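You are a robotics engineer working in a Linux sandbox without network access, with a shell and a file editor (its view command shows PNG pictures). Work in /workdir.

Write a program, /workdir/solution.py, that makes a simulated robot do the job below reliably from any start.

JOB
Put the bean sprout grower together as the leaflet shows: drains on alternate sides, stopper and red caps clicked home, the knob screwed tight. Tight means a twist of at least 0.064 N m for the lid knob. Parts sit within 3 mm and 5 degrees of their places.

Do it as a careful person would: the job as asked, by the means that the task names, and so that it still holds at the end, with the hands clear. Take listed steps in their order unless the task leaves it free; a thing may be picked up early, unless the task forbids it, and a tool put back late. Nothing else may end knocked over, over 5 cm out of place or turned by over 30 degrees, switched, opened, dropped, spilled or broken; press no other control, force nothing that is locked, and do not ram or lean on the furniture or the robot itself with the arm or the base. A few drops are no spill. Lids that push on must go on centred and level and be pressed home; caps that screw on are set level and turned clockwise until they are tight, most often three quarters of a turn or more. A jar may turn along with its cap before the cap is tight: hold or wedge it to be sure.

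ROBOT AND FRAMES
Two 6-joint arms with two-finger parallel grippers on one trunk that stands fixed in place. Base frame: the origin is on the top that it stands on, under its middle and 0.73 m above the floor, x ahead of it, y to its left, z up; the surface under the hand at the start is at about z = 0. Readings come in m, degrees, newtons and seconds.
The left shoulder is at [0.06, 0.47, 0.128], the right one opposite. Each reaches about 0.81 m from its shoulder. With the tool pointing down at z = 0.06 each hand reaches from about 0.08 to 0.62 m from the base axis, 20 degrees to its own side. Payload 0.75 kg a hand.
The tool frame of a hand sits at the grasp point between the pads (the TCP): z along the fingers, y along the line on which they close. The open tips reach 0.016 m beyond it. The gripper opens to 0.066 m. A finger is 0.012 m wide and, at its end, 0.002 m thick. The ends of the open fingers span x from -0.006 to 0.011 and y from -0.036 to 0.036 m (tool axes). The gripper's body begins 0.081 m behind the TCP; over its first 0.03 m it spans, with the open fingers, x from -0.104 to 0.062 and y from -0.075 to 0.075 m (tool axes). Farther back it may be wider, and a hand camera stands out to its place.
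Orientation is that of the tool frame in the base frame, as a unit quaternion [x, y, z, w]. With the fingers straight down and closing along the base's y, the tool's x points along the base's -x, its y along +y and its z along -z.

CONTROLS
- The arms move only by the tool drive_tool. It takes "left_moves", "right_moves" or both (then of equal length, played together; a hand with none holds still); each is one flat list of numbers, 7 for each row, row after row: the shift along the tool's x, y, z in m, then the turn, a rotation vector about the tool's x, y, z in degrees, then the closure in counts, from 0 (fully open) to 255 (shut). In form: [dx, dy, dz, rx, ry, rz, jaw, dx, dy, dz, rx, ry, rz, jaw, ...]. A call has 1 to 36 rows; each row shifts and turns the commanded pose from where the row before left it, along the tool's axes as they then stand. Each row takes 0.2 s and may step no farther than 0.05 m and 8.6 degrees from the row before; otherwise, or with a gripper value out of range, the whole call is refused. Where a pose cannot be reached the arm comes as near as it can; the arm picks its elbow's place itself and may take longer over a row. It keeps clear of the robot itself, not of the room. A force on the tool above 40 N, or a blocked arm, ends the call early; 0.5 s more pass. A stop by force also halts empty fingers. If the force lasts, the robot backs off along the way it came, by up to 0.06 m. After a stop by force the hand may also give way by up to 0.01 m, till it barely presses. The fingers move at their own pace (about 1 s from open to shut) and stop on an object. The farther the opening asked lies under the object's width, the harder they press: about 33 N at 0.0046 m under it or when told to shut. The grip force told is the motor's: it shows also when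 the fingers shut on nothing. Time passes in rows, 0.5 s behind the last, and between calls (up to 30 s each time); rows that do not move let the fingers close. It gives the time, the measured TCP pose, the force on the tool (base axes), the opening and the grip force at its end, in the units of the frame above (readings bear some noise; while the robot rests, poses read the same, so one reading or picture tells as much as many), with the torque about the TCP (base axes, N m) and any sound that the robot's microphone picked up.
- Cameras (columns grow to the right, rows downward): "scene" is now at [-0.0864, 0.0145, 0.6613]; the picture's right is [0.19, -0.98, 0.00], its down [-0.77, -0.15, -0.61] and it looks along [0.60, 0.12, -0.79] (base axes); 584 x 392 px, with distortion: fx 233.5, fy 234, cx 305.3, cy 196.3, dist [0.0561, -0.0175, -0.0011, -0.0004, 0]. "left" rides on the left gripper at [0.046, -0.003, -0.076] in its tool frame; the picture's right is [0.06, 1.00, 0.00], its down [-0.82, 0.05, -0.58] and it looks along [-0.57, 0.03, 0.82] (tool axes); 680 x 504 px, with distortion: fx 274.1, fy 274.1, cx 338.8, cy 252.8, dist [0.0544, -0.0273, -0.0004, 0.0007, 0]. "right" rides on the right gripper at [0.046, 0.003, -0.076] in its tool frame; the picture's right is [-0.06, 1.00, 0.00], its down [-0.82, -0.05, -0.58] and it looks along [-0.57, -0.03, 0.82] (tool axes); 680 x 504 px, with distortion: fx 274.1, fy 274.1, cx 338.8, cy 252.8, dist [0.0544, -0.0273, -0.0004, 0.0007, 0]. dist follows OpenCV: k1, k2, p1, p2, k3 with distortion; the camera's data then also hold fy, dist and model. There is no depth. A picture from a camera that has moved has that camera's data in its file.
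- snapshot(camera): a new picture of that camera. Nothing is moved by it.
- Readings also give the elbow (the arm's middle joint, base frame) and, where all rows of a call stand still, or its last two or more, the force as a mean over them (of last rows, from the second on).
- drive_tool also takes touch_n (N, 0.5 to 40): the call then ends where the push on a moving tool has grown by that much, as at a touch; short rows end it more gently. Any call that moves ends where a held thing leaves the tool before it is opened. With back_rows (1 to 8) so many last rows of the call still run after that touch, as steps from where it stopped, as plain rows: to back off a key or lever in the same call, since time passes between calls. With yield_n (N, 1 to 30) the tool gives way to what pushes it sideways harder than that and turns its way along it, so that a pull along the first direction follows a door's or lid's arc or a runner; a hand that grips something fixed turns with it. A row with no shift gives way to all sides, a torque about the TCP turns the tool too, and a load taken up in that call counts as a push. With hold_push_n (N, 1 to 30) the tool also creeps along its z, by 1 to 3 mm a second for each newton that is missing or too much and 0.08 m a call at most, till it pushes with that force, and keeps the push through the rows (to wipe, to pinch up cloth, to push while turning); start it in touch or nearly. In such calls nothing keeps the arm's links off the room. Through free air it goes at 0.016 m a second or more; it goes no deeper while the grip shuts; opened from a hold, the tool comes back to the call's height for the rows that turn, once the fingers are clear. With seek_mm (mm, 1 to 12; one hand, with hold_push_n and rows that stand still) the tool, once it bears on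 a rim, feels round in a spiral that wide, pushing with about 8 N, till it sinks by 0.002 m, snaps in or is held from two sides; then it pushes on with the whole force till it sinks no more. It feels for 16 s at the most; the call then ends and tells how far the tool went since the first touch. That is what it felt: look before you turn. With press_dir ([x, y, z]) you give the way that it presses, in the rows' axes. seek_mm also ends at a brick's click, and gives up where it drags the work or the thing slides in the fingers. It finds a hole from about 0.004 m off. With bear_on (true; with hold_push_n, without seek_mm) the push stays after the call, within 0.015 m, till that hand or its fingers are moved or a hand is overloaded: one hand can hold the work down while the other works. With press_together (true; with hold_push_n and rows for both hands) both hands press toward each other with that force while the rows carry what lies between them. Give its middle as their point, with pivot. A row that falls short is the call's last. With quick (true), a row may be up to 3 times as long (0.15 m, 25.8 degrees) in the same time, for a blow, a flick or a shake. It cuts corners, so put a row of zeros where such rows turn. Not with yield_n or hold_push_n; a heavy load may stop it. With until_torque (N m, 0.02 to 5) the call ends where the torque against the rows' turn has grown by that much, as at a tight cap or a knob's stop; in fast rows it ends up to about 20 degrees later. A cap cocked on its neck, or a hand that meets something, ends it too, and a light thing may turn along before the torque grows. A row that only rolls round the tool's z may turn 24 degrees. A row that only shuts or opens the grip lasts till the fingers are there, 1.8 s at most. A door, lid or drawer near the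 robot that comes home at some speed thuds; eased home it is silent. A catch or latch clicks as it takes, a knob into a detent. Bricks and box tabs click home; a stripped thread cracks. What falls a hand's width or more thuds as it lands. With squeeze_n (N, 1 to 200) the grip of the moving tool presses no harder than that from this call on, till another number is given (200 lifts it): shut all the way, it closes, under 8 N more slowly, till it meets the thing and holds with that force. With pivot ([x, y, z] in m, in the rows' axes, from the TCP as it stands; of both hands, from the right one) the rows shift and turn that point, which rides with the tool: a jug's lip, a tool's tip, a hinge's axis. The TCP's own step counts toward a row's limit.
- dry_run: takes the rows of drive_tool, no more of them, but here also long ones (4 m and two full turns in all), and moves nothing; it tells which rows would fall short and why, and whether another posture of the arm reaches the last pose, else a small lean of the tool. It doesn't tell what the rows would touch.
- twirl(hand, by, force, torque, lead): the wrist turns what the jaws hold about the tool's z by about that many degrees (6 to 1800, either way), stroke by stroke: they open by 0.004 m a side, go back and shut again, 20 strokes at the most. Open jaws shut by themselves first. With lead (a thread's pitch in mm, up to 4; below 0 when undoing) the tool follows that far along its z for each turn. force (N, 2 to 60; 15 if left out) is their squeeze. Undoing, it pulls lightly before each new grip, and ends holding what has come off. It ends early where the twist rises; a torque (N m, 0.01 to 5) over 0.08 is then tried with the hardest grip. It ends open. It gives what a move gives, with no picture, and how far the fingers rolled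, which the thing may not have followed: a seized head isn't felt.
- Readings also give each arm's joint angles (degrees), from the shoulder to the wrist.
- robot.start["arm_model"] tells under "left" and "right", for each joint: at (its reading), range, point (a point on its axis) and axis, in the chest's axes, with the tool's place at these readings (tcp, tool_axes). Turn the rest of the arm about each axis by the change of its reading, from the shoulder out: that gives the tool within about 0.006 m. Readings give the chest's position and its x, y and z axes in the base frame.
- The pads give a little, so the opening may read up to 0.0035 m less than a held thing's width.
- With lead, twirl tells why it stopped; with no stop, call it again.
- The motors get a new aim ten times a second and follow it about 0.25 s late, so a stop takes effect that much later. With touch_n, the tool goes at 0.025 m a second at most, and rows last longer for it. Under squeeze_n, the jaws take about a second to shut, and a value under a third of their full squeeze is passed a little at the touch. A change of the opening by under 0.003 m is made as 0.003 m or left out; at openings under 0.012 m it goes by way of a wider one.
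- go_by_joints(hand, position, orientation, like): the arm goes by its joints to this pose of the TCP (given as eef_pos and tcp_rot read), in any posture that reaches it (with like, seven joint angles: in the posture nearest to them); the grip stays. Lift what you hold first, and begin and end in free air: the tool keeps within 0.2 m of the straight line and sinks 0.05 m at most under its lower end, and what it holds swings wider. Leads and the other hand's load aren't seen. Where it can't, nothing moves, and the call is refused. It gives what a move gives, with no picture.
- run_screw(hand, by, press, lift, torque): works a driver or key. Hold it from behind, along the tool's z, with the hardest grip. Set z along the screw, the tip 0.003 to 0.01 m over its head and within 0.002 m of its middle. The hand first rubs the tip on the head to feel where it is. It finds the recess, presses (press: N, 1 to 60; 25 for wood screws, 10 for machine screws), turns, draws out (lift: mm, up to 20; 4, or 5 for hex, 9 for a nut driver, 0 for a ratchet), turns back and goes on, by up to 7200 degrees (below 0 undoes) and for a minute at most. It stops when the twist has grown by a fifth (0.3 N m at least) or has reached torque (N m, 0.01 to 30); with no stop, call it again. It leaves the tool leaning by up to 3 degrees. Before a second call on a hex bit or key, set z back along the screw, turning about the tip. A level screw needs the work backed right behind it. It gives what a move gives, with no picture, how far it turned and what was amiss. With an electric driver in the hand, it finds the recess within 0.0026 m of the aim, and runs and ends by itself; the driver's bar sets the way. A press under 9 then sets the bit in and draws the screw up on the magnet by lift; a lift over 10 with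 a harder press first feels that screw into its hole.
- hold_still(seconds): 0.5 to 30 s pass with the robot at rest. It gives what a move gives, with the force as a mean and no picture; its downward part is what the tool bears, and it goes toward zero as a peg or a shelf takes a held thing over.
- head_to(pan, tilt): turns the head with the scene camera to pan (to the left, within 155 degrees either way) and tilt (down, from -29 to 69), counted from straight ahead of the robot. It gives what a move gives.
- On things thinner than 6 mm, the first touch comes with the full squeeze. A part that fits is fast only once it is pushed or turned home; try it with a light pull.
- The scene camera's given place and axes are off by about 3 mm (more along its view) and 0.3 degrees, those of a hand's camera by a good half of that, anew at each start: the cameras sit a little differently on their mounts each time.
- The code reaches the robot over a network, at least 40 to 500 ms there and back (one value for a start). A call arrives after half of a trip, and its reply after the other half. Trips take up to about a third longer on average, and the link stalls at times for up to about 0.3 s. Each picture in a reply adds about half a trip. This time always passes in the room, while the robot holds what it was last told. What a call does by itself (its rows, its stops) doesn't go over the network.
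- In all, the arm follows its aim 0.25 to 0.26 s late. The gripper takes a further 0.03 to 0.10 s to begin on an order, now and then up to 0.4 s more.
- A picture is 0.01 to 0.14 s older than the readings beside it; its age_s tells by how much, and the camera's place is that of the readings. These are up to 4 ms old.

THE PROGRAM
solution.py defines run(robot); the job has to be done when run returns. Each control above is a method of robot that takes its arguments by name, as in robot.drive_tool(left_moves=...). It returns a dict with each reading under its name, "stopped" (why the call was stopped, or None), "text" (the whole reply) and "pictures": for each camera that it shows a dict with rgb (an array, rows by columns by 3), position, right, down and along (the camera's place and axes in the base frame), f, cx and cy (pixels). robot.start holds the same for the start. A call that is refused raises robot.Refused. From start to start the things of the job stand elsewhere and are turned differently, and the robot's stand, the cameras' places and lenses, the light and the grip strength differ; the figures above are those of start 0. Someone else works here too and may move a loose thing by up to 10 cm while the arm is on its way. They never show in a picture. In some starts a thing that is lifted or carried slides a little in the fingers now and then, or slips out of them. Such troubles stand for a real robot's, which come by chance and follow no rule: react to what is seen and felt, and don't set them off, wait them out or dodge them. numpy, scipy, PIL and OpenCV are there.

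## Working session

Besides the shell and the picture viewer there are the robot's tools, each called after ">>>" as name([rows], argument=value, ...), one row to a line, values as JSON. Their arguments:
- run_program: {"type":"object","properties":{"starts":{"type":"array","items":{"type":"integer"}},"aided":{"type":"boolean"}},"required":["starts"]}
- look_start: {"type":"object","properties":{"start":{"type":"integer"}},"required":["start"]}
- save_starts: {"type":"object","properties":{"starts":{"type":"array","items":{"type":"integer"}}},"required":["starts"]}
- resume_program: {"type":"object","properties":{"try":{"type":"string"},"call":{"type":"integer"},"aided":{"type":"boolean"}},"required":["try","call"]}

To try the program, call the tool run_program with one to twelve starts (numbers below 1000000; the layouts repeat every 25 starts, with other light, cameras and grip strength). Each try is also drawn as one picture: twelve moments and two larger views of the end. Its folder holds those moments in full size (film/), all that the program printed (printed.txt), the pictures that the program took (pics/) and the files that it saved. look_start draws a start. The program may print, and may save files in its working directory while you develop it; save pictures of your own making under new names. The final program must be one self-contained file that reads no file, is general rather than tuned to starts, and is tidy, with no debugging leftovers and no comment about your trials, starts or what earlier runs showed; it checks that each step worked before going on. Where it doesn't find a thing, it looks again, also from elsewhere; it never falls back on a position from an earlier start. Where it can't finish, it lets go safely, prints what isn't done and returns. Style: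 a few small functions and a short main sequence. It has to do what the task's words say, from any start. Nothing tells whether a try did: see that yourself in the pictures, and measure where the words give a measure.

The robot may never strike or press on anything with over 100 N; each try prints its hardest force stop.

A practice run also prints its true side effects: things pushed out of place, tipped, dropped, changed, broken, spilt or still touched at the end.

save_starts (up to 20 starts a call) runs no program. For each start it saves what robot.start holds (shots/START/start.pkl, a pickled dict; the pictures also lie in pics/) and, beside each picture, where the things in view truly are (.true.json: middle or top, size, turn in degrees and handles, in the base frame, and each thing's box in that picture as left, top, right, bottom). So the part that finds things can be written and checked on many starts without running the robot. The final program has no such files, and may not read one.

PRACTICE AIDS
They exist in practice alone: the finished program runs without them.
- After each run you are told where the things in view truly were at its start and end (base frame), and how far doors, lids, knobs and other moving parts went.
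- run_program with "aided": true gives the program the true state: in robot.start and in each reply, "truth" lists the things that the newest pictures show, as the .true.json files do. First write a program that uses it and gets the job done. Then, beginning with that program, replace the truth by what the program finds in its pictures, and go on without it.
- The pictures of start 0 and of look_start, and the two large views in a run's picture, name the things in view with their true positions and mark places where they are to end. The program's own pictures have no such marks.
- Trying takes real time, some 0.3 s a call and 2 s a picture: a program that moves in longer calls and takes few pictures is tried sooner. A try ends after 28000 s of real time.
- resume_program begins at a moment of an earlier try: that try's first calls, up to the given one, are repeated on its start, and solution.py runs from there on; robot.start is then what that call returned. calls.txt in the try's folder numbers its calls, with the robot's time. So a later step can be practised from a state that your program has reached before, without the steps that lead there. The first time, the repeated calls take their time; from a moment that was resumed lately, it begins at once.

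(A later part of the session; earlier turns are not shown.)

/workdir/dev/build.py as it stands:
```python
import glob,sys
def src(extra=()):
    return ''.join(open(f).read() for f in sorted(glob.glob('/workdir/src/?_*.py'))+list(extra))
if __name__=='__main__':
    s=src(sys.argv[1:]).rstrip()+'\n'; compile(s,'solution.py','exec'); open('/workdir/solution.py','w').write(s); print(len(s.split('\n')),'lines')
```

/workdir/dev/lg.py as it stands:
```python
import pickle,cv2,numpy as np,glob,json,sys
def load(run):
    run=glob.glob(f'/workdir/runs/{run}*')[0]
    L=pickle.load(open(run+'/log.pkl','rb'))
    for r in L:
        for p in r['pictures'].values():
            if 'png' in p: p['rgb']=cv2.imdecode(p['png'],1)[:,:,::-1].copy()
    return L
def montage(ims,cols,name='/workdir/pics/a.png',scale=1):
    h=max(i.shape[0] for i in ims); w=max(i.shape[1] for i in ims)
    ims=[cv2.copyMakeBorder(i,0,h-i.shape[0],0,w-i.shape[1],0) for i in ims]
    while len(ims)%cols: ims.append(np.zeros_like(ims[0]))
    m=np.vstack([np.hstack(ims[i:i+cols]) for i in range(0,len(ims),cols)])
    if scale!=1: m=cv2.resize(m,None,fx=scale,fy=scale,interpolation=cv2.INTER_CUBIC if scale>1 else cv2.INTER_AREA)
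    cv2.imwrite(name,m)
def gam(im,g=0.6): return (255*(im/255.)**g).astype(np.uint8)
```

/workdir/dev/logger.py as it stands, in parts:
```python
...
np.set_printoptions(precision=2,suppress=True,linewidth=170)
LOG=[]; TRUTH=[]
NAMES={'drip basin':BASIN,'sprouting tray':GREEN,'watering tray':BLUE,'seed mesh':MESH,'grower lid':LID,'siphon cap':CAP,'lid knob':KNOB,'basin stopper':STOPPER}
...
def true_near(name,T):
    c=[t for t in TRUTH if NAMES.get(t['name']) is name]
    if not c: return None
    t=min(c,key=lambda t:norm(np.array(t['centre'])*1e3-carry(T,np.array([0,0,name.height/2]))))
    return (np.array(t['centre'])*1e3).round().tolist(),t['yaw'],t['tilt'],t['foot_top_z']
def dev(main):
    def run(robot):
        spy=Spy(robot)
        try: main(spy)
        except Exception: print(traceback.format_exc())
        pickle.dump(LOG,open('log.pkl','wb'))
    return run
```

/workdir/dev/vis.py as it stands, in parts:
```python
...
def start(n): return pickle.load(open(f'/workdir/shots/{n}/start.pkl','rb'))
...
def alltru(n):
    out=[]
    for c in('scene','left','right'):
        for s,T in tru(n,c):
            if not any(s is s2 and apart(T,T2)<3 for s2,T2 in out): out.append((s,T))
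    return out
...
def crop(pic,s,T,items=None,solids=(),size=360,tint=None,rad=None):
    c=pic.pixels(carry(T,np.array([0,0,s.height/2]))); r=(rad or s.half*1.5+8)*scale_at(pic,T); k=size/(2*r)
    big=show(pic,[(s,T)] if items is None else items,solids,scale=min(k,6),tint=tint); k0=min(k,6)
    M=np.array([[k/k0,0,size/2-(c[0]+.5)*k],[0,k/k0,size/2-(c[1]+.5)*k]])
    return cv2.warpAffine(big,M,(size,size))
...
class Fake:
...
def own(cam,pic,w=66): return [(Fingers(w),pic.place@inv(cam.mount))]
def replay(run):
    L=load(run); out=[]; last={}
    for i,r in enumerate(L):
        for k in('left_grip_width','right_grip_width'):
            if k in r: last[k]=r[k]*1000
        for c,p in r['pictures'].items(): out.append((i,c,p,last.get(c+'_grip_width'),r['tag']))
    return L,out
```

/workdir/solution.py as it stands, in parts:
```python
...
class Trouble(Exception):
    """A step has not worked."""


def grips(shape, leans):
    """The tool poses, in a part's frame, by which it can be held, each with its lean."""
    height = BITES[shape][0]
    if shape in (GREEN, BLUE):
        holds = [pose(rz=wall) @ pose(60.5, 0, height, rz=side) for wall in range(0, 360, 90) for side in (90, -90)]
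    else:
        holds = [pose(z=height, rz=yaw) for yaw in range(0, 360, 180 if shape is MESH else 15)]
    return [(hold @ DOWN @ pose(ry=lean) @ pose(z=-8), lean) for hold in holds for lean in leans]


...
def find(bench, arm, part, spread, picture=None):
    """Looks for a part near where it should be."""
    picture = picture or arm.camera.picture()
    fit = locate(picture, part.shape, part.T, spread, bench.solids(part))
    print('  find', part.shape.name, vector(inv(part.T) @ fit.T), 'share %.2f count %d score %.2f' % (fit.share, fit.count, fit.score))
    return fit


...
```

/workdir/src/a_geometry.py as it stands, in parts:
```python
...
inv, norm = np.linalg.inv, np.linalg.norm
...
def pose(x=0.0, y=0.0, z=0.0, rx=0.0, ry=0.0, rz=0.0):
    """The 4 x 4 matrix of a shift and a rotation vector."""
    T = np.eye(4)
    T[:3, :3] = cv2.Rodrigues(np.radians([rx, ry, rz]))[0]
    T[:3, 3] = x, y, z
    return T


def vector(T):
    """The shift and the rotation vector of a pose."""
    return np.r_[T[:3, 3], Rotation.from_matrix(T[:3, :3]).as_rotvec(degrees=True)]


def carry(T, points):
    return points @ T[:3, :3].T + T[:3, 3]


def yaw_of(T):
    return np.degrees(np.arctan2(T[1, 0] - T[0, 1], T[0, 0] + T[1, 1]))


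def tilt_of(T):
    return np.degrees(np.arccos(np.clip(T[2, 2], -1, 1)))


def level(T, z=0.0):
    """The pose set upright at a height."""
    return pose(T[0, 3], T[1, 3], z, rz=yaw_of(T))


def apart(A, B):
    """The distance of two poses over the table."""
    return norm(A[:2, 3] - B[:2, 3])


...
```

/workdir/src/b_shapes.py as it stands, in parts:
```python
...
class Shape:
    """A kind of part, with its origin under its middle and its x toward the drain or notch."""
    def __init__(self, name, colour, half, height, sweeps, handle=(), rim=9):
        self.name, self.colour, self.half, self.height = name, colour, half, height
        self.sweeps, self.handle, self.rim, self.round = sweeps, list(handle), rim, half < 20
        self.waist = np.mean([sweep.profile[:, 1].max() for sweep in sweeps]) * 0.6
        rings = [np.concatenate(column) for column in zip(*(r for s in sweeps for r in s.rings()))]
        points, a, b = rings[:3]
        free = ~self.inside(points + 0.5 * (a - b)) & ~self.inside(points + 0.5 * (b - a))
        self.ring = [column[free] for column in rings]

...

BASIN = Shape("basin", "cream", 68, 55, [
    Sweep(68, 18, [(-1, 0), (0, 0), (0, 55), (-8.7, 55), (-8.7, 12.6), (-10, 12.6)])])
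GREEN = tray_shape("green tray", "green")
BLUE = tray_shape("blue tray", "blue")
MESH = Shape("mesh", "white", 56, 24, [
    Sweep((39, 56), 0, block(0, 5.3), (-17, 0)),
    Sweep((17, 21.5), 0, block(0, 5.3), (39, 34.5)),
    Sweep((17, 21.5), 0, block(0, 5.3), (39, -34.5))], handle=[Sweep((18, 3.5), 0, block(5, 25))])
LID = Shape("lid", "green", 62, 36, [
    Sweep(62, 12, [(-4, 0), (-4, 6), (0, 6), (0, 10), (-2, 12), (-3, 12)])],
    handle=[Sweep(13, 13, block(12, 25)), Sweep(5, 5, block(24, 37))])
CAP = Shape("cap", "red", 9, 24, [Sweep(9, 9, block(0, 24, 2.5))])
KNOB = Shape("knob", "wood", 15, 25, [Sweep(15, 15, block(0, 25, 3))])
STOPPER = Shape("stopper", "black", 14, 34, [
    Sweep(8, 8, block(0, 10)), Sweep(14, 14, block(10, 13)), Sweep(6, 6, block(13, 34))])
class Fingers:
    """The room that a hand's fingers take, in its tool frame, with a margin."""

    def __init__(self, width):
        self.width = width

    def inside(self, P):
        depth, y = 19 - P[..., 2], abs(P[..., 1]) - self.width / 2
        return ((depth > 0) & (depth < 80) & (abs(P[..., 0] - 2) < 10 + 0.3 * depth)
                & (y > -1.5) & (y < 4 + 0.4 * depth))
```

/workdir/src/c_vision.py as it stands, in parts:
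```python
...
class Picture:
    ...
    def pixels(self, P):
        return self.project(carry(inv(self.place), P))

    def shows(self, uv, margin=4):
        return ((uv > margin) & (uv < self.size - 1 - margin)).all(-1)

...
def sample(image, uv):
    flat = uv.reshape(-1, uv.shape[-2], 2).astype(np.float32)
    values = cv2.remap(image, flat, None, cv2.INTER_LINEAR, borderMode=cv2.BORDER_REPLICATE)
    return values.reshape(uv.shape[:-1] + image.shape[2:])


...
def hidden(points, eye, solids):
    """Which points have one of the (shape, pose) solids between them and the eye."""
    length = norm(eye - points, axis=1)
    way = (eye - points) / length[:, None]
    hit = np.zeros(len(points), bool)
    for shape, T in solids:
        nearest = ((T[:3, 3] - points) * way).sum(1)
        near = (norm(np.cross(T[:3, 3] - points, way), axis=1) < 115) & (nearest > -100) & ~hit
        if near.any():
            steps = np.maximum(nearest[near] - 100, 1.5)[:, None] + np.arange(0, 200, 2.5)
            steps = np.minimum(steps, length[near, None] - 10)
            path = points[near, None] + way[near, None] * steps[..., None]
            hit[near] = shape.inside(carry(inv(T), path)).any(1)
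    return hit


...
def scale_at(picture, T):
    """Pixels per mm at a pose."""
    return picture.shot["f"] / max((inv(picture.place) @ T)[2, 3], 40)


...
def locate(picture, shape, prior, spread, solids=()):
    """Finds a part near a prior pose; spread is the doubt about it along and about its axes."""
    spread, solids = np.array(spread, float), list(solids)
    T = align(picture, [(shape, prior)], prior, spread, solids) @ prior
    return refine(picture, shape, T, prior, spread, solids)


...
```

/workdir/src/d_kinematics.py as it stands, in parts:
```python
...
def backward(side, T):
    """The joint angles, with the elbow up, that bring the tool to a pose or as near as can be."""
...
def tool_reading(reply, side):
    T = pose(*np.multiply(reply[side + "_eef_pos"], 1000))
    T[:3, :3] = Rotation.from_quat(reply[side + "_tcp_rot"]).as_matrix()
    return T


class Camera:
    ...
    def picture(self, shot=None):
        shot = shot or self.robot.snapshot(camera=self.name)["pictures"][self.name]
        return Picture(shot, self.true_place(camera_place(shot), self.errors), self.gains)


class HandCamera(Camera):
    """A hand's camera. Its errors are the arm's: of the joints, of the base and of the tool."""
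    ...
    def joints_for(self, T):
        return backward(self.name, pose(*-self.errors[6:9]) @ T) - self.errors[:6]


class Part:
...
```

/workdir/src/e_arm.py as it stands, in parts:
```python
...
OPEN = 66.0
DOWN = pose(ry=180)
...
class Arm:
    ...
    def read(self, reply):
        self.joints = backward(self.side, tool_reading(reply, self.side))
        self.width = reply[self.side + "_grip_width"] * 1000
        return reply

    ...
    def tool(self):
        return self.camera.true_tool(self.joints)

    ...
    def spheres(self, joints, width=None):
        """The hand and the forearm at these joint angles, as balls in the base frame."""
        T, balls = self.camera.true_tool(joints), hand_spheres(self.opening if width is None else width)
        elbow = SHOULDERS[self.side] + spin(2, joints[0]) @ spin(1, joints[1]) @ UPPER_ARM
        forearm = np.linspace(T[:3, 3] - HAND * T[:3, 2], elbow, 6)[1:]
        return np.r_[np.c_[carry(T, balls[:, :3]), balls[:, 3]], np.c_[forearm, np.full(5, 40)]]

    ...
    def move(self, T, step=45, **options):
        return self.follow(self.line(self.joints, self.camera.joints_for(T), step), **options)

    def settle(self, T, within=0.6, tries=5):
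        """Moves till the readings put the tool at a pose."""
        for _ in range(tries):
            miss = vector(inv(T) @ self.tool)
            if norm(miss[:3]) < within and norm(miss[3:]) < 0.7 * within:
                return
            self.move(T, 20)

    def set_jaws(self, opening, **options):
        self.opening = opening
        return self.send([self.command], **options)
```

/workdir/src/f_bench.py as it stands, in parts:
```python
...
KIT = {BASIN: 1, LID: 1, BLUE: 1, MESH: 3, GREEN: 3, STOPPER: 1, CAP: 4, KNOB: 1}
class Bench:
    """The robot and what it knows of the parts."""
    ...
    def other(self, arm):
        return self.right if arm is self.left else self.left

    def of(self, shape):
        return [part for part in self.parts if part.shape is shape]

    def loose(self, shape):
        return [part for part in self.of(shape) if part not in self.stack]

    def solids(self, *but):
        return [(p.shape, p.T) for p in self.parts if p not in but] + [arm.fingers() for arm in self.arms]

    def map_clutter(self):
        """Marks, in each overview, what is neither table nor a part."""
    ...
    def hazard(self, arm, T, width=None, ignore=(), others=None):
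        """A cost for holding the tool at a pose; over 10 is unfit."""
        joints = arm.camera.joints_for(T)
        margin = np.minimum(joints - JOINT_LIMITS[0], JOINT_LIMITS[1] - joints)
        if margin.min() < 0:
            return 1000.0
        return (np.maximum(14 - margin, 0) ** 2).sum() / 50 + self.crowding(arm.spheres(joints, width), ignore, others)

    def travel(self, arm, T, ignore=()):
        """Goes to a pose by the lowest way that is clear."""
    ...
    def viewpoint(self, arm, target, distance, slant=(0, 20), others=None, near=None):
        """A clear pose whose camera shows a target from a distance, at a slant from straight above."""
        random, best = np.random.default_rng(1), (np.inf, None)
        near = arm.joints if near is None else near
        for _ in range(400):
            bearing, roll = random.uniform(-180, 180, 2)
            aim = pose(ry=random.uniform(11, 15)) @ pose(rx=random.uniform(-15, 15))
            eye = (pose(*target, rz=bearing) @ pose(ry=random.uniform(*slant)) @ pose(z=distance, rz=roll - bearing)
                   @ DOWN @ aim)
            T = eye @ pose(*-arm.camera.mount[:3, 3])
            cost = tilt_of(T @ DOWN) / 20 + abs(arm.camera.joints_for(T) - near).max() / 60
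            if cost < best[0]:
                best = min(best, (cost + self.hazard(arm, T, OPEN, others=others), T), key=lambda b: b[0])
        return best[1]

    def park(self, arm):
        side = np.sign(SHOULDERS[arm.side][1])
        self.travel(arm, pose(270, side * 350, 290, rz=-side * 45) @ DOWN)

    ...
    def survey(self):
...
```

View /workdir/pics/a.png

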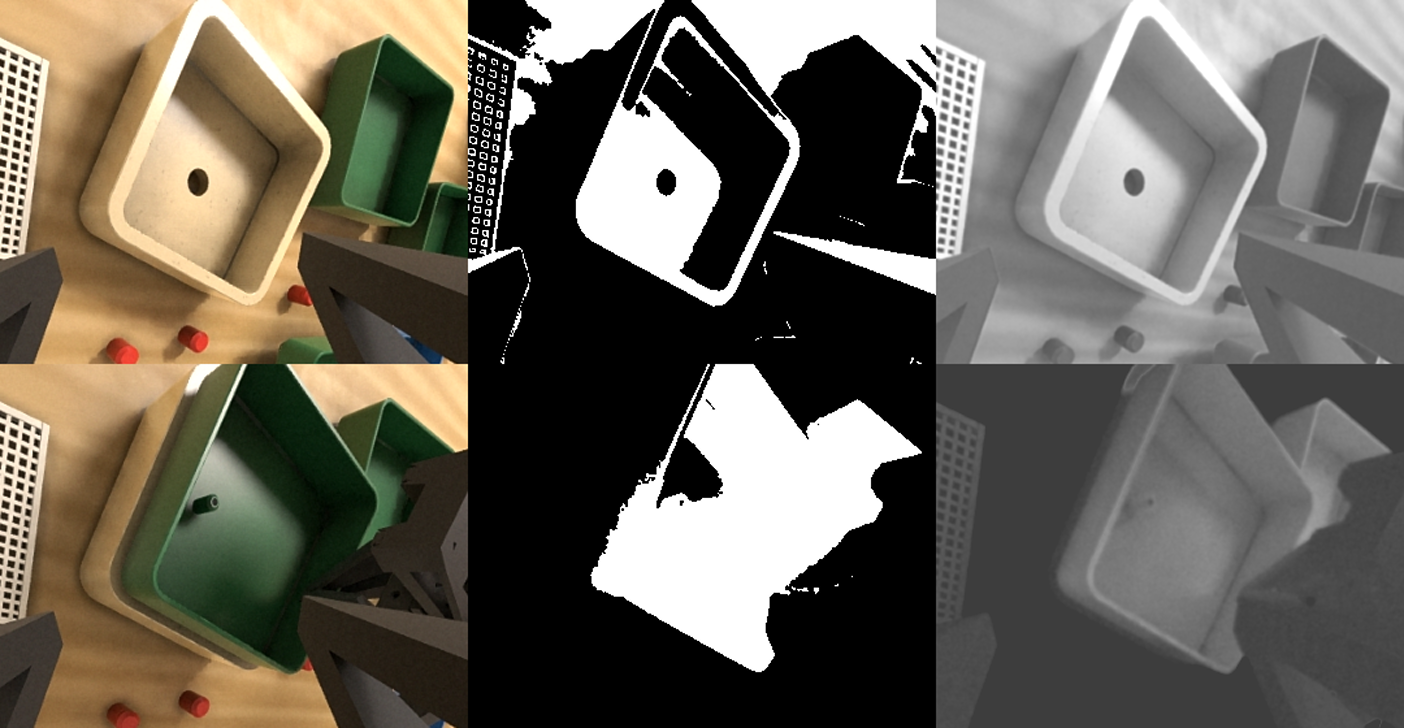

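```bash
cd /workdir/dev; cat v5.py | head -40; cat > v8.py <<'E'
from vis import *
places=pickle.load(open('places.pkl','rb'))
print(list(places)[:5])
E
python3 v8.py; cat ../runs/009_start4/calls.txt | head -12
```

```text
from vis import *
from collections import defaultdict
pl=pickle.load(open('places.pkl','rb')); R=[]
def feats(pic,shape,T,solids):
    points, normal, outer = seen_edges(pic, shape, T, solids)
    full=(shape.edges(carry(inv(T), pic.place[:3, 3]))[:,9]>0).sum()
    if outer.sum()<8: return 0,0,0,0,0,0
    uv = pic.pixels(carry(T, points[outer])); image = tint_for(pic, shape, T); q=uv + normal[outer] * max(2, 3 * scale_at(pic, T))
    rgb=np.median(sample(pic.smooth,q),axis=0)
    return outer.sum()/full,contrast(image, uv, normal[outer], 1.5).mean(),pic.has(shape.colour,q).mean(),*rgb
for n in range(25):
    rb=Fake(start(n)); tr=alltru(n)
    for c in('scene','left','right'):
        cam=(Camera if c=='scene' else HandCamera)(rb,c); pic=cam.picture(rb.start['pictures'][c]); sol=[]
        if c!='scene':
            if pl[n,c] is None: continue
            pic.place=pl[n,c]; sol=own(cam,pic)
        for s,k in ((BASIN,2),(GREEN,5),(BLUE,2),(MESH,5),(LID,5)) if c=='scene' else ((CAP,6),(KNOB,8),(STOPPER,6)):
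            found=[]
            for rank,T in enumerate(blobs(pic,s,k)):
                fs=[locate(pic,s,T@pose(rz=a),(4,4,.7,.3,.3,.1) if s.round else (8,8,2,.3,.3,6),sol) for a in((0,90,180,270) if s is MESH else (0,))]
                f=max(fs,key=lambda f:f.share)
                m=[(s2,U) for s2,U in tr if apart(U,f.T)<(6 if s.round else 20)]
                lab=m[0][0].name if m else 'none'
                if lab==s.name and not s.round and abs(wrap(yaw_of(f.T)-yaw_of(m[0][1]),360 if s is MESH else 90))>5: lab='badyaw'
                R.append((n,c,s.name,lab,rank,f.share,*feats(pic,s,f.T,sol),*f.T[:2,3])); found.append(f.T)
            for s2,U in tr:
                if s2 is s and not any(apart(U,T)<(6 if s.round else 20) for T in found):
                    ft=feats(pic,s,U,sol+[x for x in tr if x[1] is not U])
                    if ft[0]>0.7: print('missed',n,c,s.name,np.round(ft,2),U[:2,3])
pickle.dump(R,open('v5.pkl','wb'))
G=defaultdict(list)
for r in R:
    if r[6]>0.6: G[r[2],r[3]].append(r[4:12])
for k in sorted(G):
    v=np.array(G[k]); q=v[:,1]*v[:,3]*v[:,4]; print(k,len(v),v.min(0)[:5],v.max(0)[:5],np.sort(q)[:4] if k[0]==k[1] else np.sort(q)[-4:])
[(0, 'left'), (0, 'right'), (1, 'left'), (1, 'right'), (2, 'left')]
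1 1.3 s head_to
2 4.1 s drive_tool
3 6.9 s drive_tool
4 7.2 s snapshot
5 13.2 s drive_tool
6 13.5 s snapshot
7 19.5 s drive_tool
8 19.8 s snapshot
9 23.9 s drive_tool
10 24.1 s snapshot
11 28.2 s drive_tool
12 28.4 s snapshot
```

```bash
cd /workdir/dev; cat > v8.py <<'E'
from vis import *
pl=pickle.load(open('places.pkl','rb'))
PIPE_X=36
def pipe_marks(picture, shape, T, solids):
    """How much fine detail a picture shows where a tray's pipe would be at each quarter turn; nan if hidden."""
    grey = np.log(picture.smooth.sum(2) + 0.15)
    detail = abs(grey - cv2.GaussianBlur(grey, (0, 0), max(1.5, 2 * scale_at(picture, T))))
    marks = []
    for turn in (0, 90, 180, 270):
        U = T @ pose(rz=turn)
        top = carry(U, np.mgrid[PIPE_X - 4:PIPE_X + 5, -4:5, 21:25:3].reshape(3, -1).T)
        room = carry(U, np.mgrid[PIPE_X - 7:PIPE_X + 8:7, -7:8:7, 21:22].reshape(3, -1).T)
        seen = picture.shows(picture.pixels(room)).all() and not hidden(room, picture.place[:3, 3], [(shape, T)] + solids).any()
        marks.append(sample(detail, picture.pixels(top)).mean() if seen else np.nan)
    return np.array(marks)
for n in range(25):
    rb=Fake(start(n)); tr=alltru(n)
    c='left'
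    if pl[n,c] is None: continue
    cam=HandCamera(rb,c); pic=cam.picture(rb.start['pictures'][c]); pic.place=pl[n,c]; sol=own(cam,pic)
    o=[]
    for s,T in tr:
        if s in(GREEN,BLUE):
            f=locate(pic,s,T,(3,3,2,1,1,2),sol)
            m=pipe_marks(pic,s,f.T,sol)*1000
            if not np.isnan(m).all(): o.append(s.name[0]+str(m.round()))
    print(n,*o)
L,out=replay('009'); fake=Fake(L[0]); cam=HandCamera(fake,'left')
for i,c,p,w,tag in out:
    if c=='left' and 0<i<26:
        cam.errors=L[25]['state']['errors'][c]; pic=cam.picture(p); sol=own(cam,pic); o=[]
        for nm,T in L[25]['state']['parts']:
            if 'tray' in nm:
                s=GREEN if 'green' in nm else BLUE
                f=locate(pic,s,T,(3,3,2,1,1,2),sol); o.append(nm[0]+str((pipe_marks(pic,s,f.T,sol)*1000).round()))
        print(i,*o)
E
python3 v8.py
```

```text
0 g[87.  6. 13. nan] g[92.  8.  5.  8.]
1 g[79. 13. 13. nan] g[77. 19. 17. 14.] b[nan nan 15. 15.]
2 g[84. 23. 17. 15.] b[65. nan 13. 11.]
3 g[76.  5.  6.  9.] b[86.  4. 12.  6.]
4 g[nan  8. nan nan] g[69.  8. 15.  9.] g[67. 13.  8. 10.]
5 g[nan  5. nan nan] g[93.  4. 22. nan] g[91.  7.  6.  5.]
6 g[88.  7.  7. nan] b[65.  4. 10.  4.]
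7 g[nan  9. nan nan] g[71. 13.  9.  8.]
8 g[nan 10. nan nan] g[nan  9. 12. 13.] b[51.  7. nan nan]
9 g[nan 14. nan nan] g[57. 14. 26. nan] g[74. 14. 11. 16.] b[ 8. 11. nan nan]
10 g[76. 17. 18. 16.] b[42.  6. nan nan]
11 g[76.  9. nan nan] g[84. 12. nan 10.]
12 g[56.  7. 13. nan] g[93.  8. 14. nan] g[76. 15.  7.  9.]
13 g[88. 11. 15. 11.] b[68. nan nan nan]
14 g[nan 13. nan nan] g[63. 12. 15. 21.] g[84. 16. 21. 16.]
15 g[nan  6. 10. nan] g[65.  6. 23. nan] g[68. 11.  7. 11.]
16 g[nan  9. nan nan] g[89. 11. 19. nan] g[83. 11. 13. 13.]
17 g[50. 14. 15. 16.] b[nan nan 14. 12.]
18 g[53.  7. 10. 10.] g[78. 10.  6.  9.]
19 g[80.  7.  7.  9.] b[81. nan 10. 12.]
20 g[nan  4. nan nan] g[nan  4. nan nan] g[55.  6.  5.  7.]
21 g[nan  4. nan nan] g[78.  4.  3.  8.] g[59.  5.  3.  7.]
22 g[nan  6. nan nan] g[71. 10. 16. nan] g[76. 12.  7.  9.] b[10. nan nan nan]
23 g[51. 13. 15. nan] g[50.  9. 22. nan] g[51. 11. 16. 15.] b[37. nan nan nan]
24 g[57.  8.  9. nan] g[71.  6. 16.  7.] g[68. 11.  9. 10.]
6 b[46.  6. 18. 10.] g[nan nan  8. nan] g[nan  6.  9. nan] g[81. nan 19. 32.]
8 b[nan nan nan nan] g[nan nan nan nan] g[nan nan nan nan] g[nan nan nan nan]
10 b[nan nan nan nan] g[120. 161.  nan  nan] g[nan nan nan nan] g[nan nan nan nan]
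12 b[nan nan nan nan] g[nan 13. 10.  9.] g[nan  8. nan nan] g[78. nan nan nan]
25 b[107.   6.  21.  nan] g[109.  11.  11.  nan] g[108.  nan  15.  34.] g[129.  nan  nan  nan]
```

```bash
cd /workdir; python3 - <<'E'
import re
def sub(f,a,b,c=1):
    s=open(f).read(); assert a in s,(f,a); open(f,'w').write(s.replace(a,b) if c==0 else s.replace(a,b,c))
B='src/b_shapes.py'; C='src/c_vision.py'; F='src/f_bench.py'
sub(B,'''        self.waist =''','''        self.reach = np.hypot(1.42 * half, height) + 3
        self.waist =''')
sub(B,'''    """The room that a hand's fingers take, in its tool frame, with a margin."""
''','''    """The room that a hand's fingers and body take, in its tool frame, with a margin."""
    reach = 175
''')
sub(B,'''        return ((depth > 0) & (depth < 80) & (abs(P[..., 0] - 2) < 10 + 0.3 * depth)
                & (y > -1.5) & (y < 4 + 0.4 * depth))''','''        body = (depth > 100) & (abs(P[..., 0] + 20) < 83) & (abs(P[..., 1]) < 75)
        return body | ((depth > 0) & (depth < 100) & (abs(P[..., 0] - 2) < np.minimum(10 + 0.3 * depth, 32))
                       & (y > -1) & (y < 4 + 0.4 * depth))''')
sub(C,'''        nearest = ((T[:3, 3] - points) * way).sum(1)
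        near = (norm(np.cross(T[:3, 3] - points, way), axis=1) < 115) & (nearest > -100) & ~hit
        if near.any():
            steps = np.maximum(nearest[near] - 100, 1.5)[:, None] + np.arange(0, 200, 2.5)''','''        nearest, reach = ((T[:3, 3] - points) * way).sum(1), shape.reach
        near = (norm(np.cross(T[:3, 3] - points, way), axis=1) < reach) & (nearest > -reach) & ~hit
        if near.any():
            steps = np.maximum(nearest[near] - reach, 1.5)[:, None] + np.arange(0, 2 * reach, 2.5)''')
sub(F,"aim = pose(ry=random.uniform(11, 15))","aim = pose(ry=random.uniform(15, 19))")
s=open(C).read()
s+='''

def pipe_turn(picture, shape, T, solids):
    """The quarter turn that brings a tray's x axis onto its drain pipe: the spot with most detail."""
    grey = np.log(picture.smooth.sum(2) + 0.15)
    detail = abs(grey - cv2.GaussianBlur(grey, (0, 0), max(1.5, 2 * scale_at(picture, T))))
    marks = {}
    for turn in (0, 90, 180, 270):
        pipe = T @ pose(rz=turn) @ pose(PIPE_X)
        top = carry(pipe, np.mgrid[-4:5, -4:5, 21:25:3].reshape(3, -1).T)
        room = carry(pipe, np.mgrid[-7:8:7, -7:8:7, 21:22].reshape(3, -1).T)
        clear = not hidden(room, picture.place[:3, 3], [(shape, T)] + solids).any()
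        seen = clear and picture.shows(picture.pixels(room)).all()
        marks[turn] = sample(detail, picture.pixels(top)).mean() if seen else 0.04
    note("pipe marks", np.array(list(marks.values())) * 1000)
    return max(marks, key=marks.get)
'''
open(C,'w').write(s)
sub(B,'''BASIN = Shape(''','''PIPE_X = 36.0
BASIN = Shape(''')
E
cat > src/g_job.py <<'E'


# ---------------------------------------------------------------- taking parts

# For each kind: how high above its foot the fingers bite, and how wide it is there.
BITES = {GREEN: (28, 3), BLUE: (28, 3), MESH: (17, 4.5), LID: (23, 24), CAP: (18, 18), KNOB: (16, 30), STOPPER: (25, 12)}


class Trouble(Exception):
    """A step has not worked."""


def grips(shape, leans):
    """The tool poses, in a part's frame, by which it can be held, each with its lean."""
    height = BITES[shape][0]
    if shape in TRAYS:
        holds = [pose(rz=wall) @ pose(60.5, 0, height, rz=side) for wall in range(0, 360, 90) for side in (90, -90)]
    else:
        holds = [pose(z=height, rz=yaw) for yaw in range(0, 360, 180 if shape is MESH else 15)]
    return [(hold @ DOWN @ pose(ry=lean) @ pose(z=-8), lean) for hold in holds for lean in leans]


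def look_pose(part, grip):
    return pose(z=45 if part.shape.round else 70) @ part.T @ grip


def take_cost(bench, arm, part, grip):
    return (bench.hazard(arm, part.T @ grip, BITES[part.shape][1] + 18, [part])
            + bench.hazard(arm, look_pose(part, grip), OPEN, [part]))


def put_cost(bench, arm, part, T):
    ignore = [part] + [p for p in bench.stack if p.shape is MESH]
    return sum(bench.hazard(arm, pose(z=z) @ T, BITES[part.shape][1] + 10, ignore) for z in (0, 50)) / 2


def plan(bench, arms, parts, base, places, leans=(0, 5, -5, 10, -10, 20, -20, 30, -30)):
    """The easiest arm, part, grip and place on the base."""
    best = (np.inf,)
    for arm in arms:
        puts = {}
        for part in parts:
            for grip, lean in grips(part.shape, leans):
                cost = abs(lean) / 5
                cost += take_cost(bench, arm, part, grip) if cost < best[0] else np.inf
                for place in places if cost < min(best[0], 1000) else ():
                    key = (np.round(place @ grip, 2) + 0.0).tobytes()
                    if key not in puts:
                        puts[key] = put_cost(bench, arm, part, base.T @ place @ grip)
                    if cost + puts[key] < best[0]:
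                        best = cost + puts[key], arm, part, grip, place
    if best[0] > 200:
        raise Trouble("no hand can reach it")
    note("plan", best[0], best[1].side, vector(best[2].T), "grip", yaw_of(best[3] @ DOWN), tilt_of(best[3] @ DOWN), "place", yaw_of(best[4]))
    return best[1:]


def find(bench, picture, part, spread):
    """Whether a picture shows a part near where it should be; if so, its pose is put right."""
    fit = locate(picture, part.shape, part.T, spread, bench.solids(part))
    note("  find", part.shape.name, vector(inv(part.T) @ fit.T), "share %.2f count %d score %.2f" % (fit.share, fit.count, fit.score))
    if fit.share > 0.55 and fit.count > (15 if part.shape.round else 35):
        part.T = fit.T
        return True
    return False


def look_at(bench, arm, part, grip):
    """Goes over a part and looks. True if it lies as was thought."""
    arm.opening, thought = OPEN, part.T
    bench.travel(arm, look_pose(part, grip))
    picture = arm.camera.picture()
    if not find(bench, picture, part, (4, 4, 0.7, 0.3, 0.3, 0.01) if part.shape.round else (4, 4, 2, 0.7, 0.7, 2)):
        raise Trouble("not there")
    if part.shape in TRAYS:
        part.T = part.T @ pose(rz=pipe_turn(picture, part.shape, part.T, bench.solids(part)))
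    return apart(part.T, thought) < 10 and abs(yaw_of(inv(thought) @ part.T)) < 8


def holds(arm, shape):
    return abs(arm.width - BITES[shape][1] + 0.8) < (1.4 if BITES[shape][1] < 5 else 3)


def take(bench, arm, part, grip):
    """Picks up a part that the hand has just looked at."""
    T = level(part.T, part.T[2, 3]) @ grip
    arm.opening = BITES[part.shape][1] + 18
    arm.move(pose(z=25) @ T, 20)
    arm.move(T, 10)
    arm.settle(T, 1.2, 3)
    note("  at grip", vector(inv(T) @ arm.tool))
    arm.set_jaws(0)
    note("  closed", arm.width, vector(inv(T) @ arm.tool))
    arm.load = part.shape, inv(arm.tool) @ part.T
    arm.move(pose(z=30) @ arm.tool, 15)
    note("  lifted", arm.width)
    if not holds(arm, part.shape):
        raise Trouble("it is not in the fingers")


def fetch(bench, arms, shape, base, places):
    for _ in range(4):
        arm, part, grip, place = plan(bench, arms, bench.loose(shape), base, places)
        if look_at(bench, arm, part, grip):
            take(bench, arm, part, grip)
            return arm, part, place
    raise Trouble("it is not found")


# ---------------------------------------------------------------- placing parts

def carried_to(arm, goal, height=0.0):
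    """The tool pose that holds the load at a height over a goal."""
    return pose(z=height) @ goal @ inv(arm.load[1])


def watch(bench, arm, picture, part, spread):
    """Sees how the part lies in the hand."""
    part.T = arm.tool @ arm.load[1]
    if not find(bench, picture, part, spread):
        raise Trouble("it is not seen in the hand")
    arm.load = part.shape, inv(arm.tool) @ part.T


def let_go(arm, rise=50):
    arm.set_jaws(arm.width + 12)
    arm.load = None
    arm.move(pose(z=rise) @ arm.tool, 20)
E
sed -i 's/^BLUE = tray_shape("blue tray", "blue")/BLUE = tray_shape("blue tray", "blue")\nTRAYS = GREEN, BLUE/' src/b_shapes.py
cat > dev/x3.py <<'E'
def step_down(b,arm,part,goal,heights):
    for h in heights:
        r=arm.move(carried_to(arm,goal,h),4,learn=False)
        print('   h',h,'rel',vector(inv(goal)@arm.tool@arm.load[1]),'F',r[arm.side+'_contact_force'],'w',arm.width)
        if 'click' in r['text'] or r['stopped']: print('CLICK/stop'); break
def small(b,shape,base,seat,hs,push):
    arm,part,place=fetch(b,b.arms,shape,base,[seat@pose(rz=a) for a in range(0,360,15)])
    b.travel(arm,carried_to(arm,base.T@place,hs[0]),[part])
    for h in hs:
        arm.settle(carried_to(arm,base.T@place,h),0.7,4)
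        pic=arm.camera.picture(); find(b,pic,base,(3,3,2,.7,.7,1.5)); watch(b,arm,pic,part,(2,2,1,2,2,.01))
        print(b.robot.n,' rel',vector(inv(base.T@place)@part.T),'held',vector(arm.load[1]@DOWN),true_near(shape,part.T),true_near(base.shape,base.T))
    arm.settle(carried_to(arm,base.T@place,hs[-1]),0.5,5)
    step_down(b,arm,part,base.T@place,push)
    pic=arm.camera.picture(); find(b,pic,base,(3,3,2,.7,.7,1.5)); watch(b,arm,pic,part,(2,2,1,2,2,.01))
    print(b.robot.n,' rel',vector(inv(base.T@place)@part.T),'held',vector(arm.load[1]@DOWN),true_near(shape,part.T),true_near(base.shape,base.T))
    arm.move(pose(z=.5)@arm.tool,4,learn=False)
    let_go(arm); b.stack.append(part)
    pic=arm.camera.picture(); find(b,pic,base,(3,3,2,.7,.7,1.5)); find(b,pic,part,(2,2,1,1,1,.01))
    print(b.robot.n,' rel',vector(inv(base.T@place)@part.T),true_near(shape,part.T),true_near(base.shape,base.T))
    b.park(arm)
def large(b,arm,shape,base,place,hover):
    arm,part,place=fetch(b,[arm],shape,base,[place]); eye=b.other(arm)
    others=arm.spheres(arm.camera.joints_for(carried_to(arm,base.T@place,hover)))
    b.travel(eye,b.viewpoint(eye,(base.T@place)[:3,3]+(0,0,20),240,(40,55),others=others))
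    find(b,eye.camera.picture(),base,(4,4,2,.7,.7,2)); goal=base.T@place
    b.travel(arm,carried_to(arm,goal,hover+4),[part])
    for k in range(4):
        watch(b,arm,eye.camera.picture(),part,(3,3,3,2,2,2)); m=vector(inv(goal)@part.T)
        print(b.robot.n,' rel',m,true_near(shape,part.T),true_near(base.shape,base.T))
        if norm(m[:2])<1 and norm(m[3:])<.7: break
        arm.settle(carried_to(arm,goal,hover),0.7,4)
    arm.move(carried_to(arm,goal,-3),4,learn=False); print('  tool err',vector(inv(goal)@arm.tool@arm.load[1]))
    part.T=arm.tool@arm.load[1]; find(b,eye.camera.picture(),part,(2,2,2,1,1,1)); print(b.robot.n,' rel',vector(inv(goal)@part.T),true_near(shape,part.T),true_near(base.shape,base.T))
    let_go(arm); b.stack.append(part)
    find(b,eye.camera.picture(),part,(2,2,2,1,1,1)); print(b.robot.n,' rel',vector(inv(goal)@part.T),true_near(shape,part.T),true_near(base.shape,base.T))
    pic=arm.camera.picture(); find(b,pic,base,(3,3,2,.7,.7,1.5)); find(b,pic,part,(3,3,2,.7,.7,1.5)); print('own rel',vector(inv(base.T@place)@part.T))
    part.T=level(part.T,goal[2,3])
    b.park(arm); b.park(eye); return part
def main(robot):
    b=robot.bench=Bench(robot); b.survey()
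    basin=b.of(BASIN)[0]; basin.T=basin.T@pose(rz=round((-90-yaw_of(basin.T))/90)*90); b.stack=[basin]
    L,R=b.arms
    small(b,STOPPER,basin,pose(z=2.6),(40,25,15),[10,7,4,2,0,-3,-6,-9,-12,-16,-20,-25])
    tray=large(b,L,GREEN,basin,pose(z=49.5),9)
    large(b,R,MESH,tray,pose(z=9),42)
    small(b,CAP,tray,pose(36,0,9),(45,30,20),[15,12,9,6,3,0,-3,-6,-9,-12,-16,-20,-25])
run=dev(main)
E
sed -i 's/^LOG=\[\]; TRUTH=\[\]/LOG=[]; TRUTH=[]\ndef note(*a): print(*a)/' dev/logger.py; echo "def note(*a): pass" >> dev/vis.py
cd dev; python3 build.py logger.py x3.py
```

```text
1119 lines
```

>>> run_program(starts=[4], aided=true)

```text
start 4: the program ran to its end; ended at 86 s after 32 calls; force stops 0; side effects: gr bung is still touched; picture: runs/010_start4/film.png
truly, at the start (base frame, m): drip basin middle [0.257, 0.0, 0.028], turned -108.0 degrees; sprouting tray middle [0.187, 0.179, 0.022], turned -90.0 degrees; seed mesh middle [0.27, -0.165, 0.012], turned -94.0 degrees; sprouting tray middle [0.255, 0.33, 0.022], turned -85.0 degrees; seed mesh middle [0.312, -0.321, 0.012], turned -109.0 degrees; sprouting tray middle [0.428, 0.169, 0.022], turned -87.0 degrees; seed mesh middle [0.42, -0.16, 0.012], turned -84.0 degrees; watering tray middle [0.42, 0.341, 0.022], turned -88.0 degrees; grower lid middle [0.494, -0.341, 0.018], turned -59.0 degrees; basin stopper middle [0.461, 0.04, 0.017], turned -87.0 degrees; siphon cap middle [0.33, 0.142, 0.012], turned -114.0 degrees; siphon cap middle [0.376, 0.021, 0.012], turned -68.0 degrees; siphon cap middle [0.388, -0.041, 0.012], turned -85.0 degrees; siphon cap middle [0.464, -0.059, 0.012], turned -75.0 degrees; lid knob middle [0.465, -0.011, 0.013], turned -101.0 degrees; sprout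 grower leaflet middle [0.657, 0.026, 0.133], turned -88.0 degrees
truly, at the end (base frame, m): drip basin middle [0.257, 0.0, 0.028], turned -108.0 degrees; sprouting tray middle [0.187, 0.179, 0.022], turned -90.0 degrees; seed mesh middle [0.27, -0.165, 0.012], turned -94.0 degrees; sprouting tray middle [0.255, 0.33, 0.022], turned -85.0 degrees; seed mesh middle [0.312, -0.321, 0.012], turned -109.0 degrees; sprouting tray middle [0.428, 0.169, 0.022], turned -87.0 degrees; seed mesh middle [0.42, -0.16, 0.012], turned -84.0 degrees; watering tray middle [0.42, 0.341, 0.022], turned -88.0 degrees; grower lid middle [0.494, -0.341, 0.018], turned -59.0 degrees; basin stopper middle [0.461, 0.04, 0.042], turned -88.0 degrees; siphon cap middle [0.33, 0.142, 0.012], turned -114.0 degrees; siphon cap middle [0.376, 0.021, 0.012], turned -68.0 degrees; siphon cap middle [0.388, -0.041, 0.012], turned -85.0 degrees; siphon cap middle [0.464, -0.059, 0.012], turned -75.0 degrees; lid knob middle [0.465, -0.011, 0.013], turned -101.0 degrees; sprout grower leaflet middle [0.657, 0.026, 0.133], turned -88.0 degrees
plan 6.900863892661591 left [464.62  40.29   0.     0.     0.     0.  ] grip -90.00000000000001 30.000000000000018 place 180.0
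  find stopper [ 0.03  1.92  0.41  0.08  0.01 -0.  ] share 0.76 count 50 score 0.44
  at grip [ 1.26 -1.7   2.26  0.43  0.11  0.03]
  closed 24.1 [ 1.16 -1.81  2.09  0.43  0.11  0.03]
  lifted 24.1
Traceback (most recent call last):
  File "solution.py", line 1067, in run
    try: main(spy)
         ~~~~^^^^^
  File "solution.py", line 1114, in main
    small(b,STOPPER,basin,pose(z=2.6),(40,25,15),[10,7,4,2,0,-3,-6,-9,-12,-16,-20,-25])
    ~~~~~^^^^^^^^^^^^^^^^^^^^^^^^^^^^^^^^^^^^^^^^^^^^^^^^^^^^^^^^^^^^^^^^^^^^^^^^^^^^^^
  File "solution.py", line 1077, in small
    arm,part,place=fetch(b,b.arms,shape,base,[seat@pose(rz=a) for a in range(0,360,15)])
                   ~~~~~^^^^^^^^^^^^^^^^^^^^^^^^^^^^^^^^^^^^^^^^^^^^^^^^^^^^^^^^^^^^^^^^
  File "solution.py", line 1014, in fetch
    take(bench, arm, part, grip)
    ~~~~^^^^^^^^^^^^^^^^^^^^^^^^
  File "solution.py", line 1007, in take
    raise Trouble("it is not in the fingers")
<run_path>.Trouble: it is not in the fingers
```

```bash
cd /workdir/dev; cat > v6.py <<'E'
from vis import *
L,out=replay('010')
i,c,p,w,tag=out[-1]
cam=HandCamera(Fake(L[0]),c); cam.errors=L[-1]['state']['errors'][c]; pic=cam.picture(p)
T=[T for n,T in L[-1]['state']['parts'] if n=='stopper'][0]
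montage([p['rgb'][:,:,::-1].copy(),crop(pic,STOPPER,T,size=504), crop(pic,STOPPER,T,items=[],size=504)],3)
print(vector(pic.place))
E
python3 v6.py
```

```text
[460.13 124.55 118.48 115.27   4.79  -0.31]
```

View /workdir/pics/a.png

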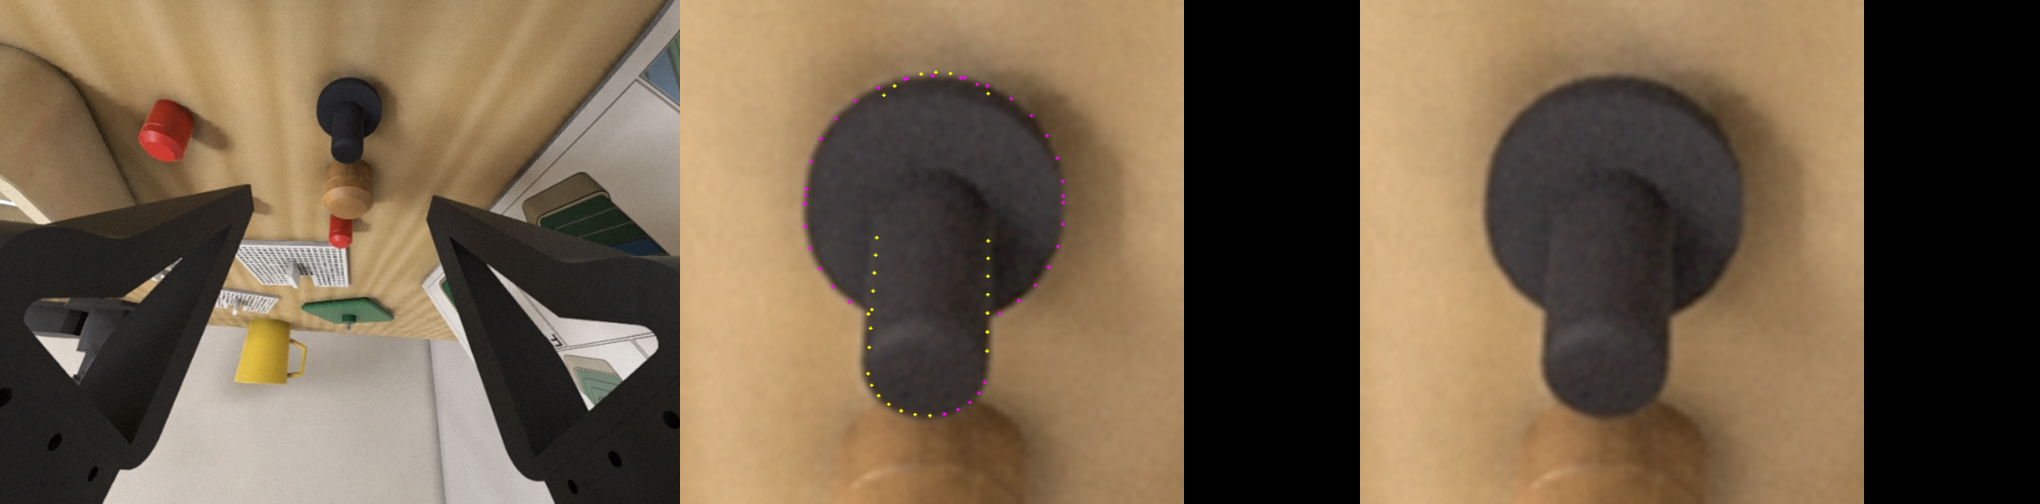

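```bash
cd /workdir/dev; cat >> vis.py <<'E'
def rebuild(L,i):
    """Bench as it stood at call i of a log."""
    b=Bench(Fake(L[0])); st=L[i]['state']; by={s.name:s for s in KIT}
    b.parts=[Part(by[n],T) for n,T in st['parts']]
    for c in(b.head,b.left.camera,b.right.camera): c.errors=st['errors'][c.name]
    for a in b.arms: a.joints,a.command,a.band,a.width=st['arms'][a.side]
    for r in L[1:i]:
        if 'scene' in r['pictures'] and r['call']=='snapshot': b.overviews.append(b.head.picture(r['pictures']['scene'])); break
    b.map_clutter(); return b
E
cat > v9.py <<'E'
from vis import *
L=load('010'); b=rebuild(L,23)
part=b.of(STOPPER)[0]; basin=b.of(BASIN)[0]; b.stack=[basin]
for arm in b.arms:
  for lean in (0,10,20,30,-10,-20):
    best=min((take_cost(b,arm,part,g),yaw_of(g@DOWN),b.hazard(arm,part.T@g,30,[part]),tuple(arm.camera.joints_for(part.T@g).round())) for g,_ in grips(STOPPER,[lean]))
    print(arm.side,lean,np.round(best[:3],1),np.array(best[3]))
for i in range(23,len(L)):
    r=L[i]
    if r['call']=='drive_tool':
        j=backward('left',tool_reading(r,'left')); st=L[min(i+1,len(L)-1)]['state']['arms']['left']
        print(i,len(r['kw']['left_moves'])//7,j,'cmd-j',st[1]-j)
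print(st[2])
E
python3 v9.py
```

```text
Traceback (most recent call last):
  File "/workdir/dev/v9.py", line 3, in <module>
    part=b.of(STOPPER)[0]; basin=b.of(BASIN)[0]; b.stack=[basin]
         ~~~~~~~~~~~~~^^^
IndexError: list index out of range
```

```bash
cd /workdir/dev; sed -i "s/b=rebuild(L,23)/b=rebuild(L,25)/" v9.py; python3 v9.py; cat ../runs/010*/calls.txt | tail -14
```

```text
left 0 [2000. -165. 1000.] [-49.  62.  25.   5.  91. 114.]
left 10 [  0. 105.   0.] [ -47.   49.   52.   -1.   69. -153.]
left 20 [  0. 105.   0.] [ -46.   42.   67.   -8.   53. -147.]
left 30 [  0. 105.   0.] [ -44.   37.   78.  -20.   40. -136.]
left -10 [  0. -75.   0.] [-47.  49.  52.  -1.  69.  27.]
left -20 [  0. -75.   0.] [-46.  42.  67.  -8.  53.  33.]
right 0 [2000. -165. 1000.] [  53.   70.   11.   -3.  100. -142.]
right 10 [2000. -165. 1000.] [  55.   70.   11.  -10.   92. -141.]
right 20 [1003.5 -150.     3.5] [  55.   59.   33.  -12.   70. -153.]
right 30 [   0. -105.    0.] [ 49.  50.  54.  14.  51. 146.]
right -10 [2000. -165. 1000.] [  51.   70.   11.    3.  107. -143.]
right -20 [1001.3   60.     1.3] [52. 57. 37.  0. 67. -9.]
19 57.9 s drive_tool
20 58.2 s snapshot
21 62.0 s drive_tool
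22 62.3 s snapshot
23 69.3 s drive_tool
24 76.8 s drive_tool
25 77.1 s snapshot
26 78.5 s drive_tool
27 80.0 s drive_tool
28 81.2 s drive_tool
29 82.4 s drive_tool
30 83.5 s drive_tool
31 84.7 s drive_tool
32 86.2 s drive_toolTraceback (most recent call last):
  File "/workdir/dev/v9.py", line 12, in <module>
    print(i,len(r['kw']['left_moves'])//7,j,'cmd-j',st[1]-j)
                ~~~~~~~^^^^^^^^^^^^^^
KeyError: 'left_moves'
```

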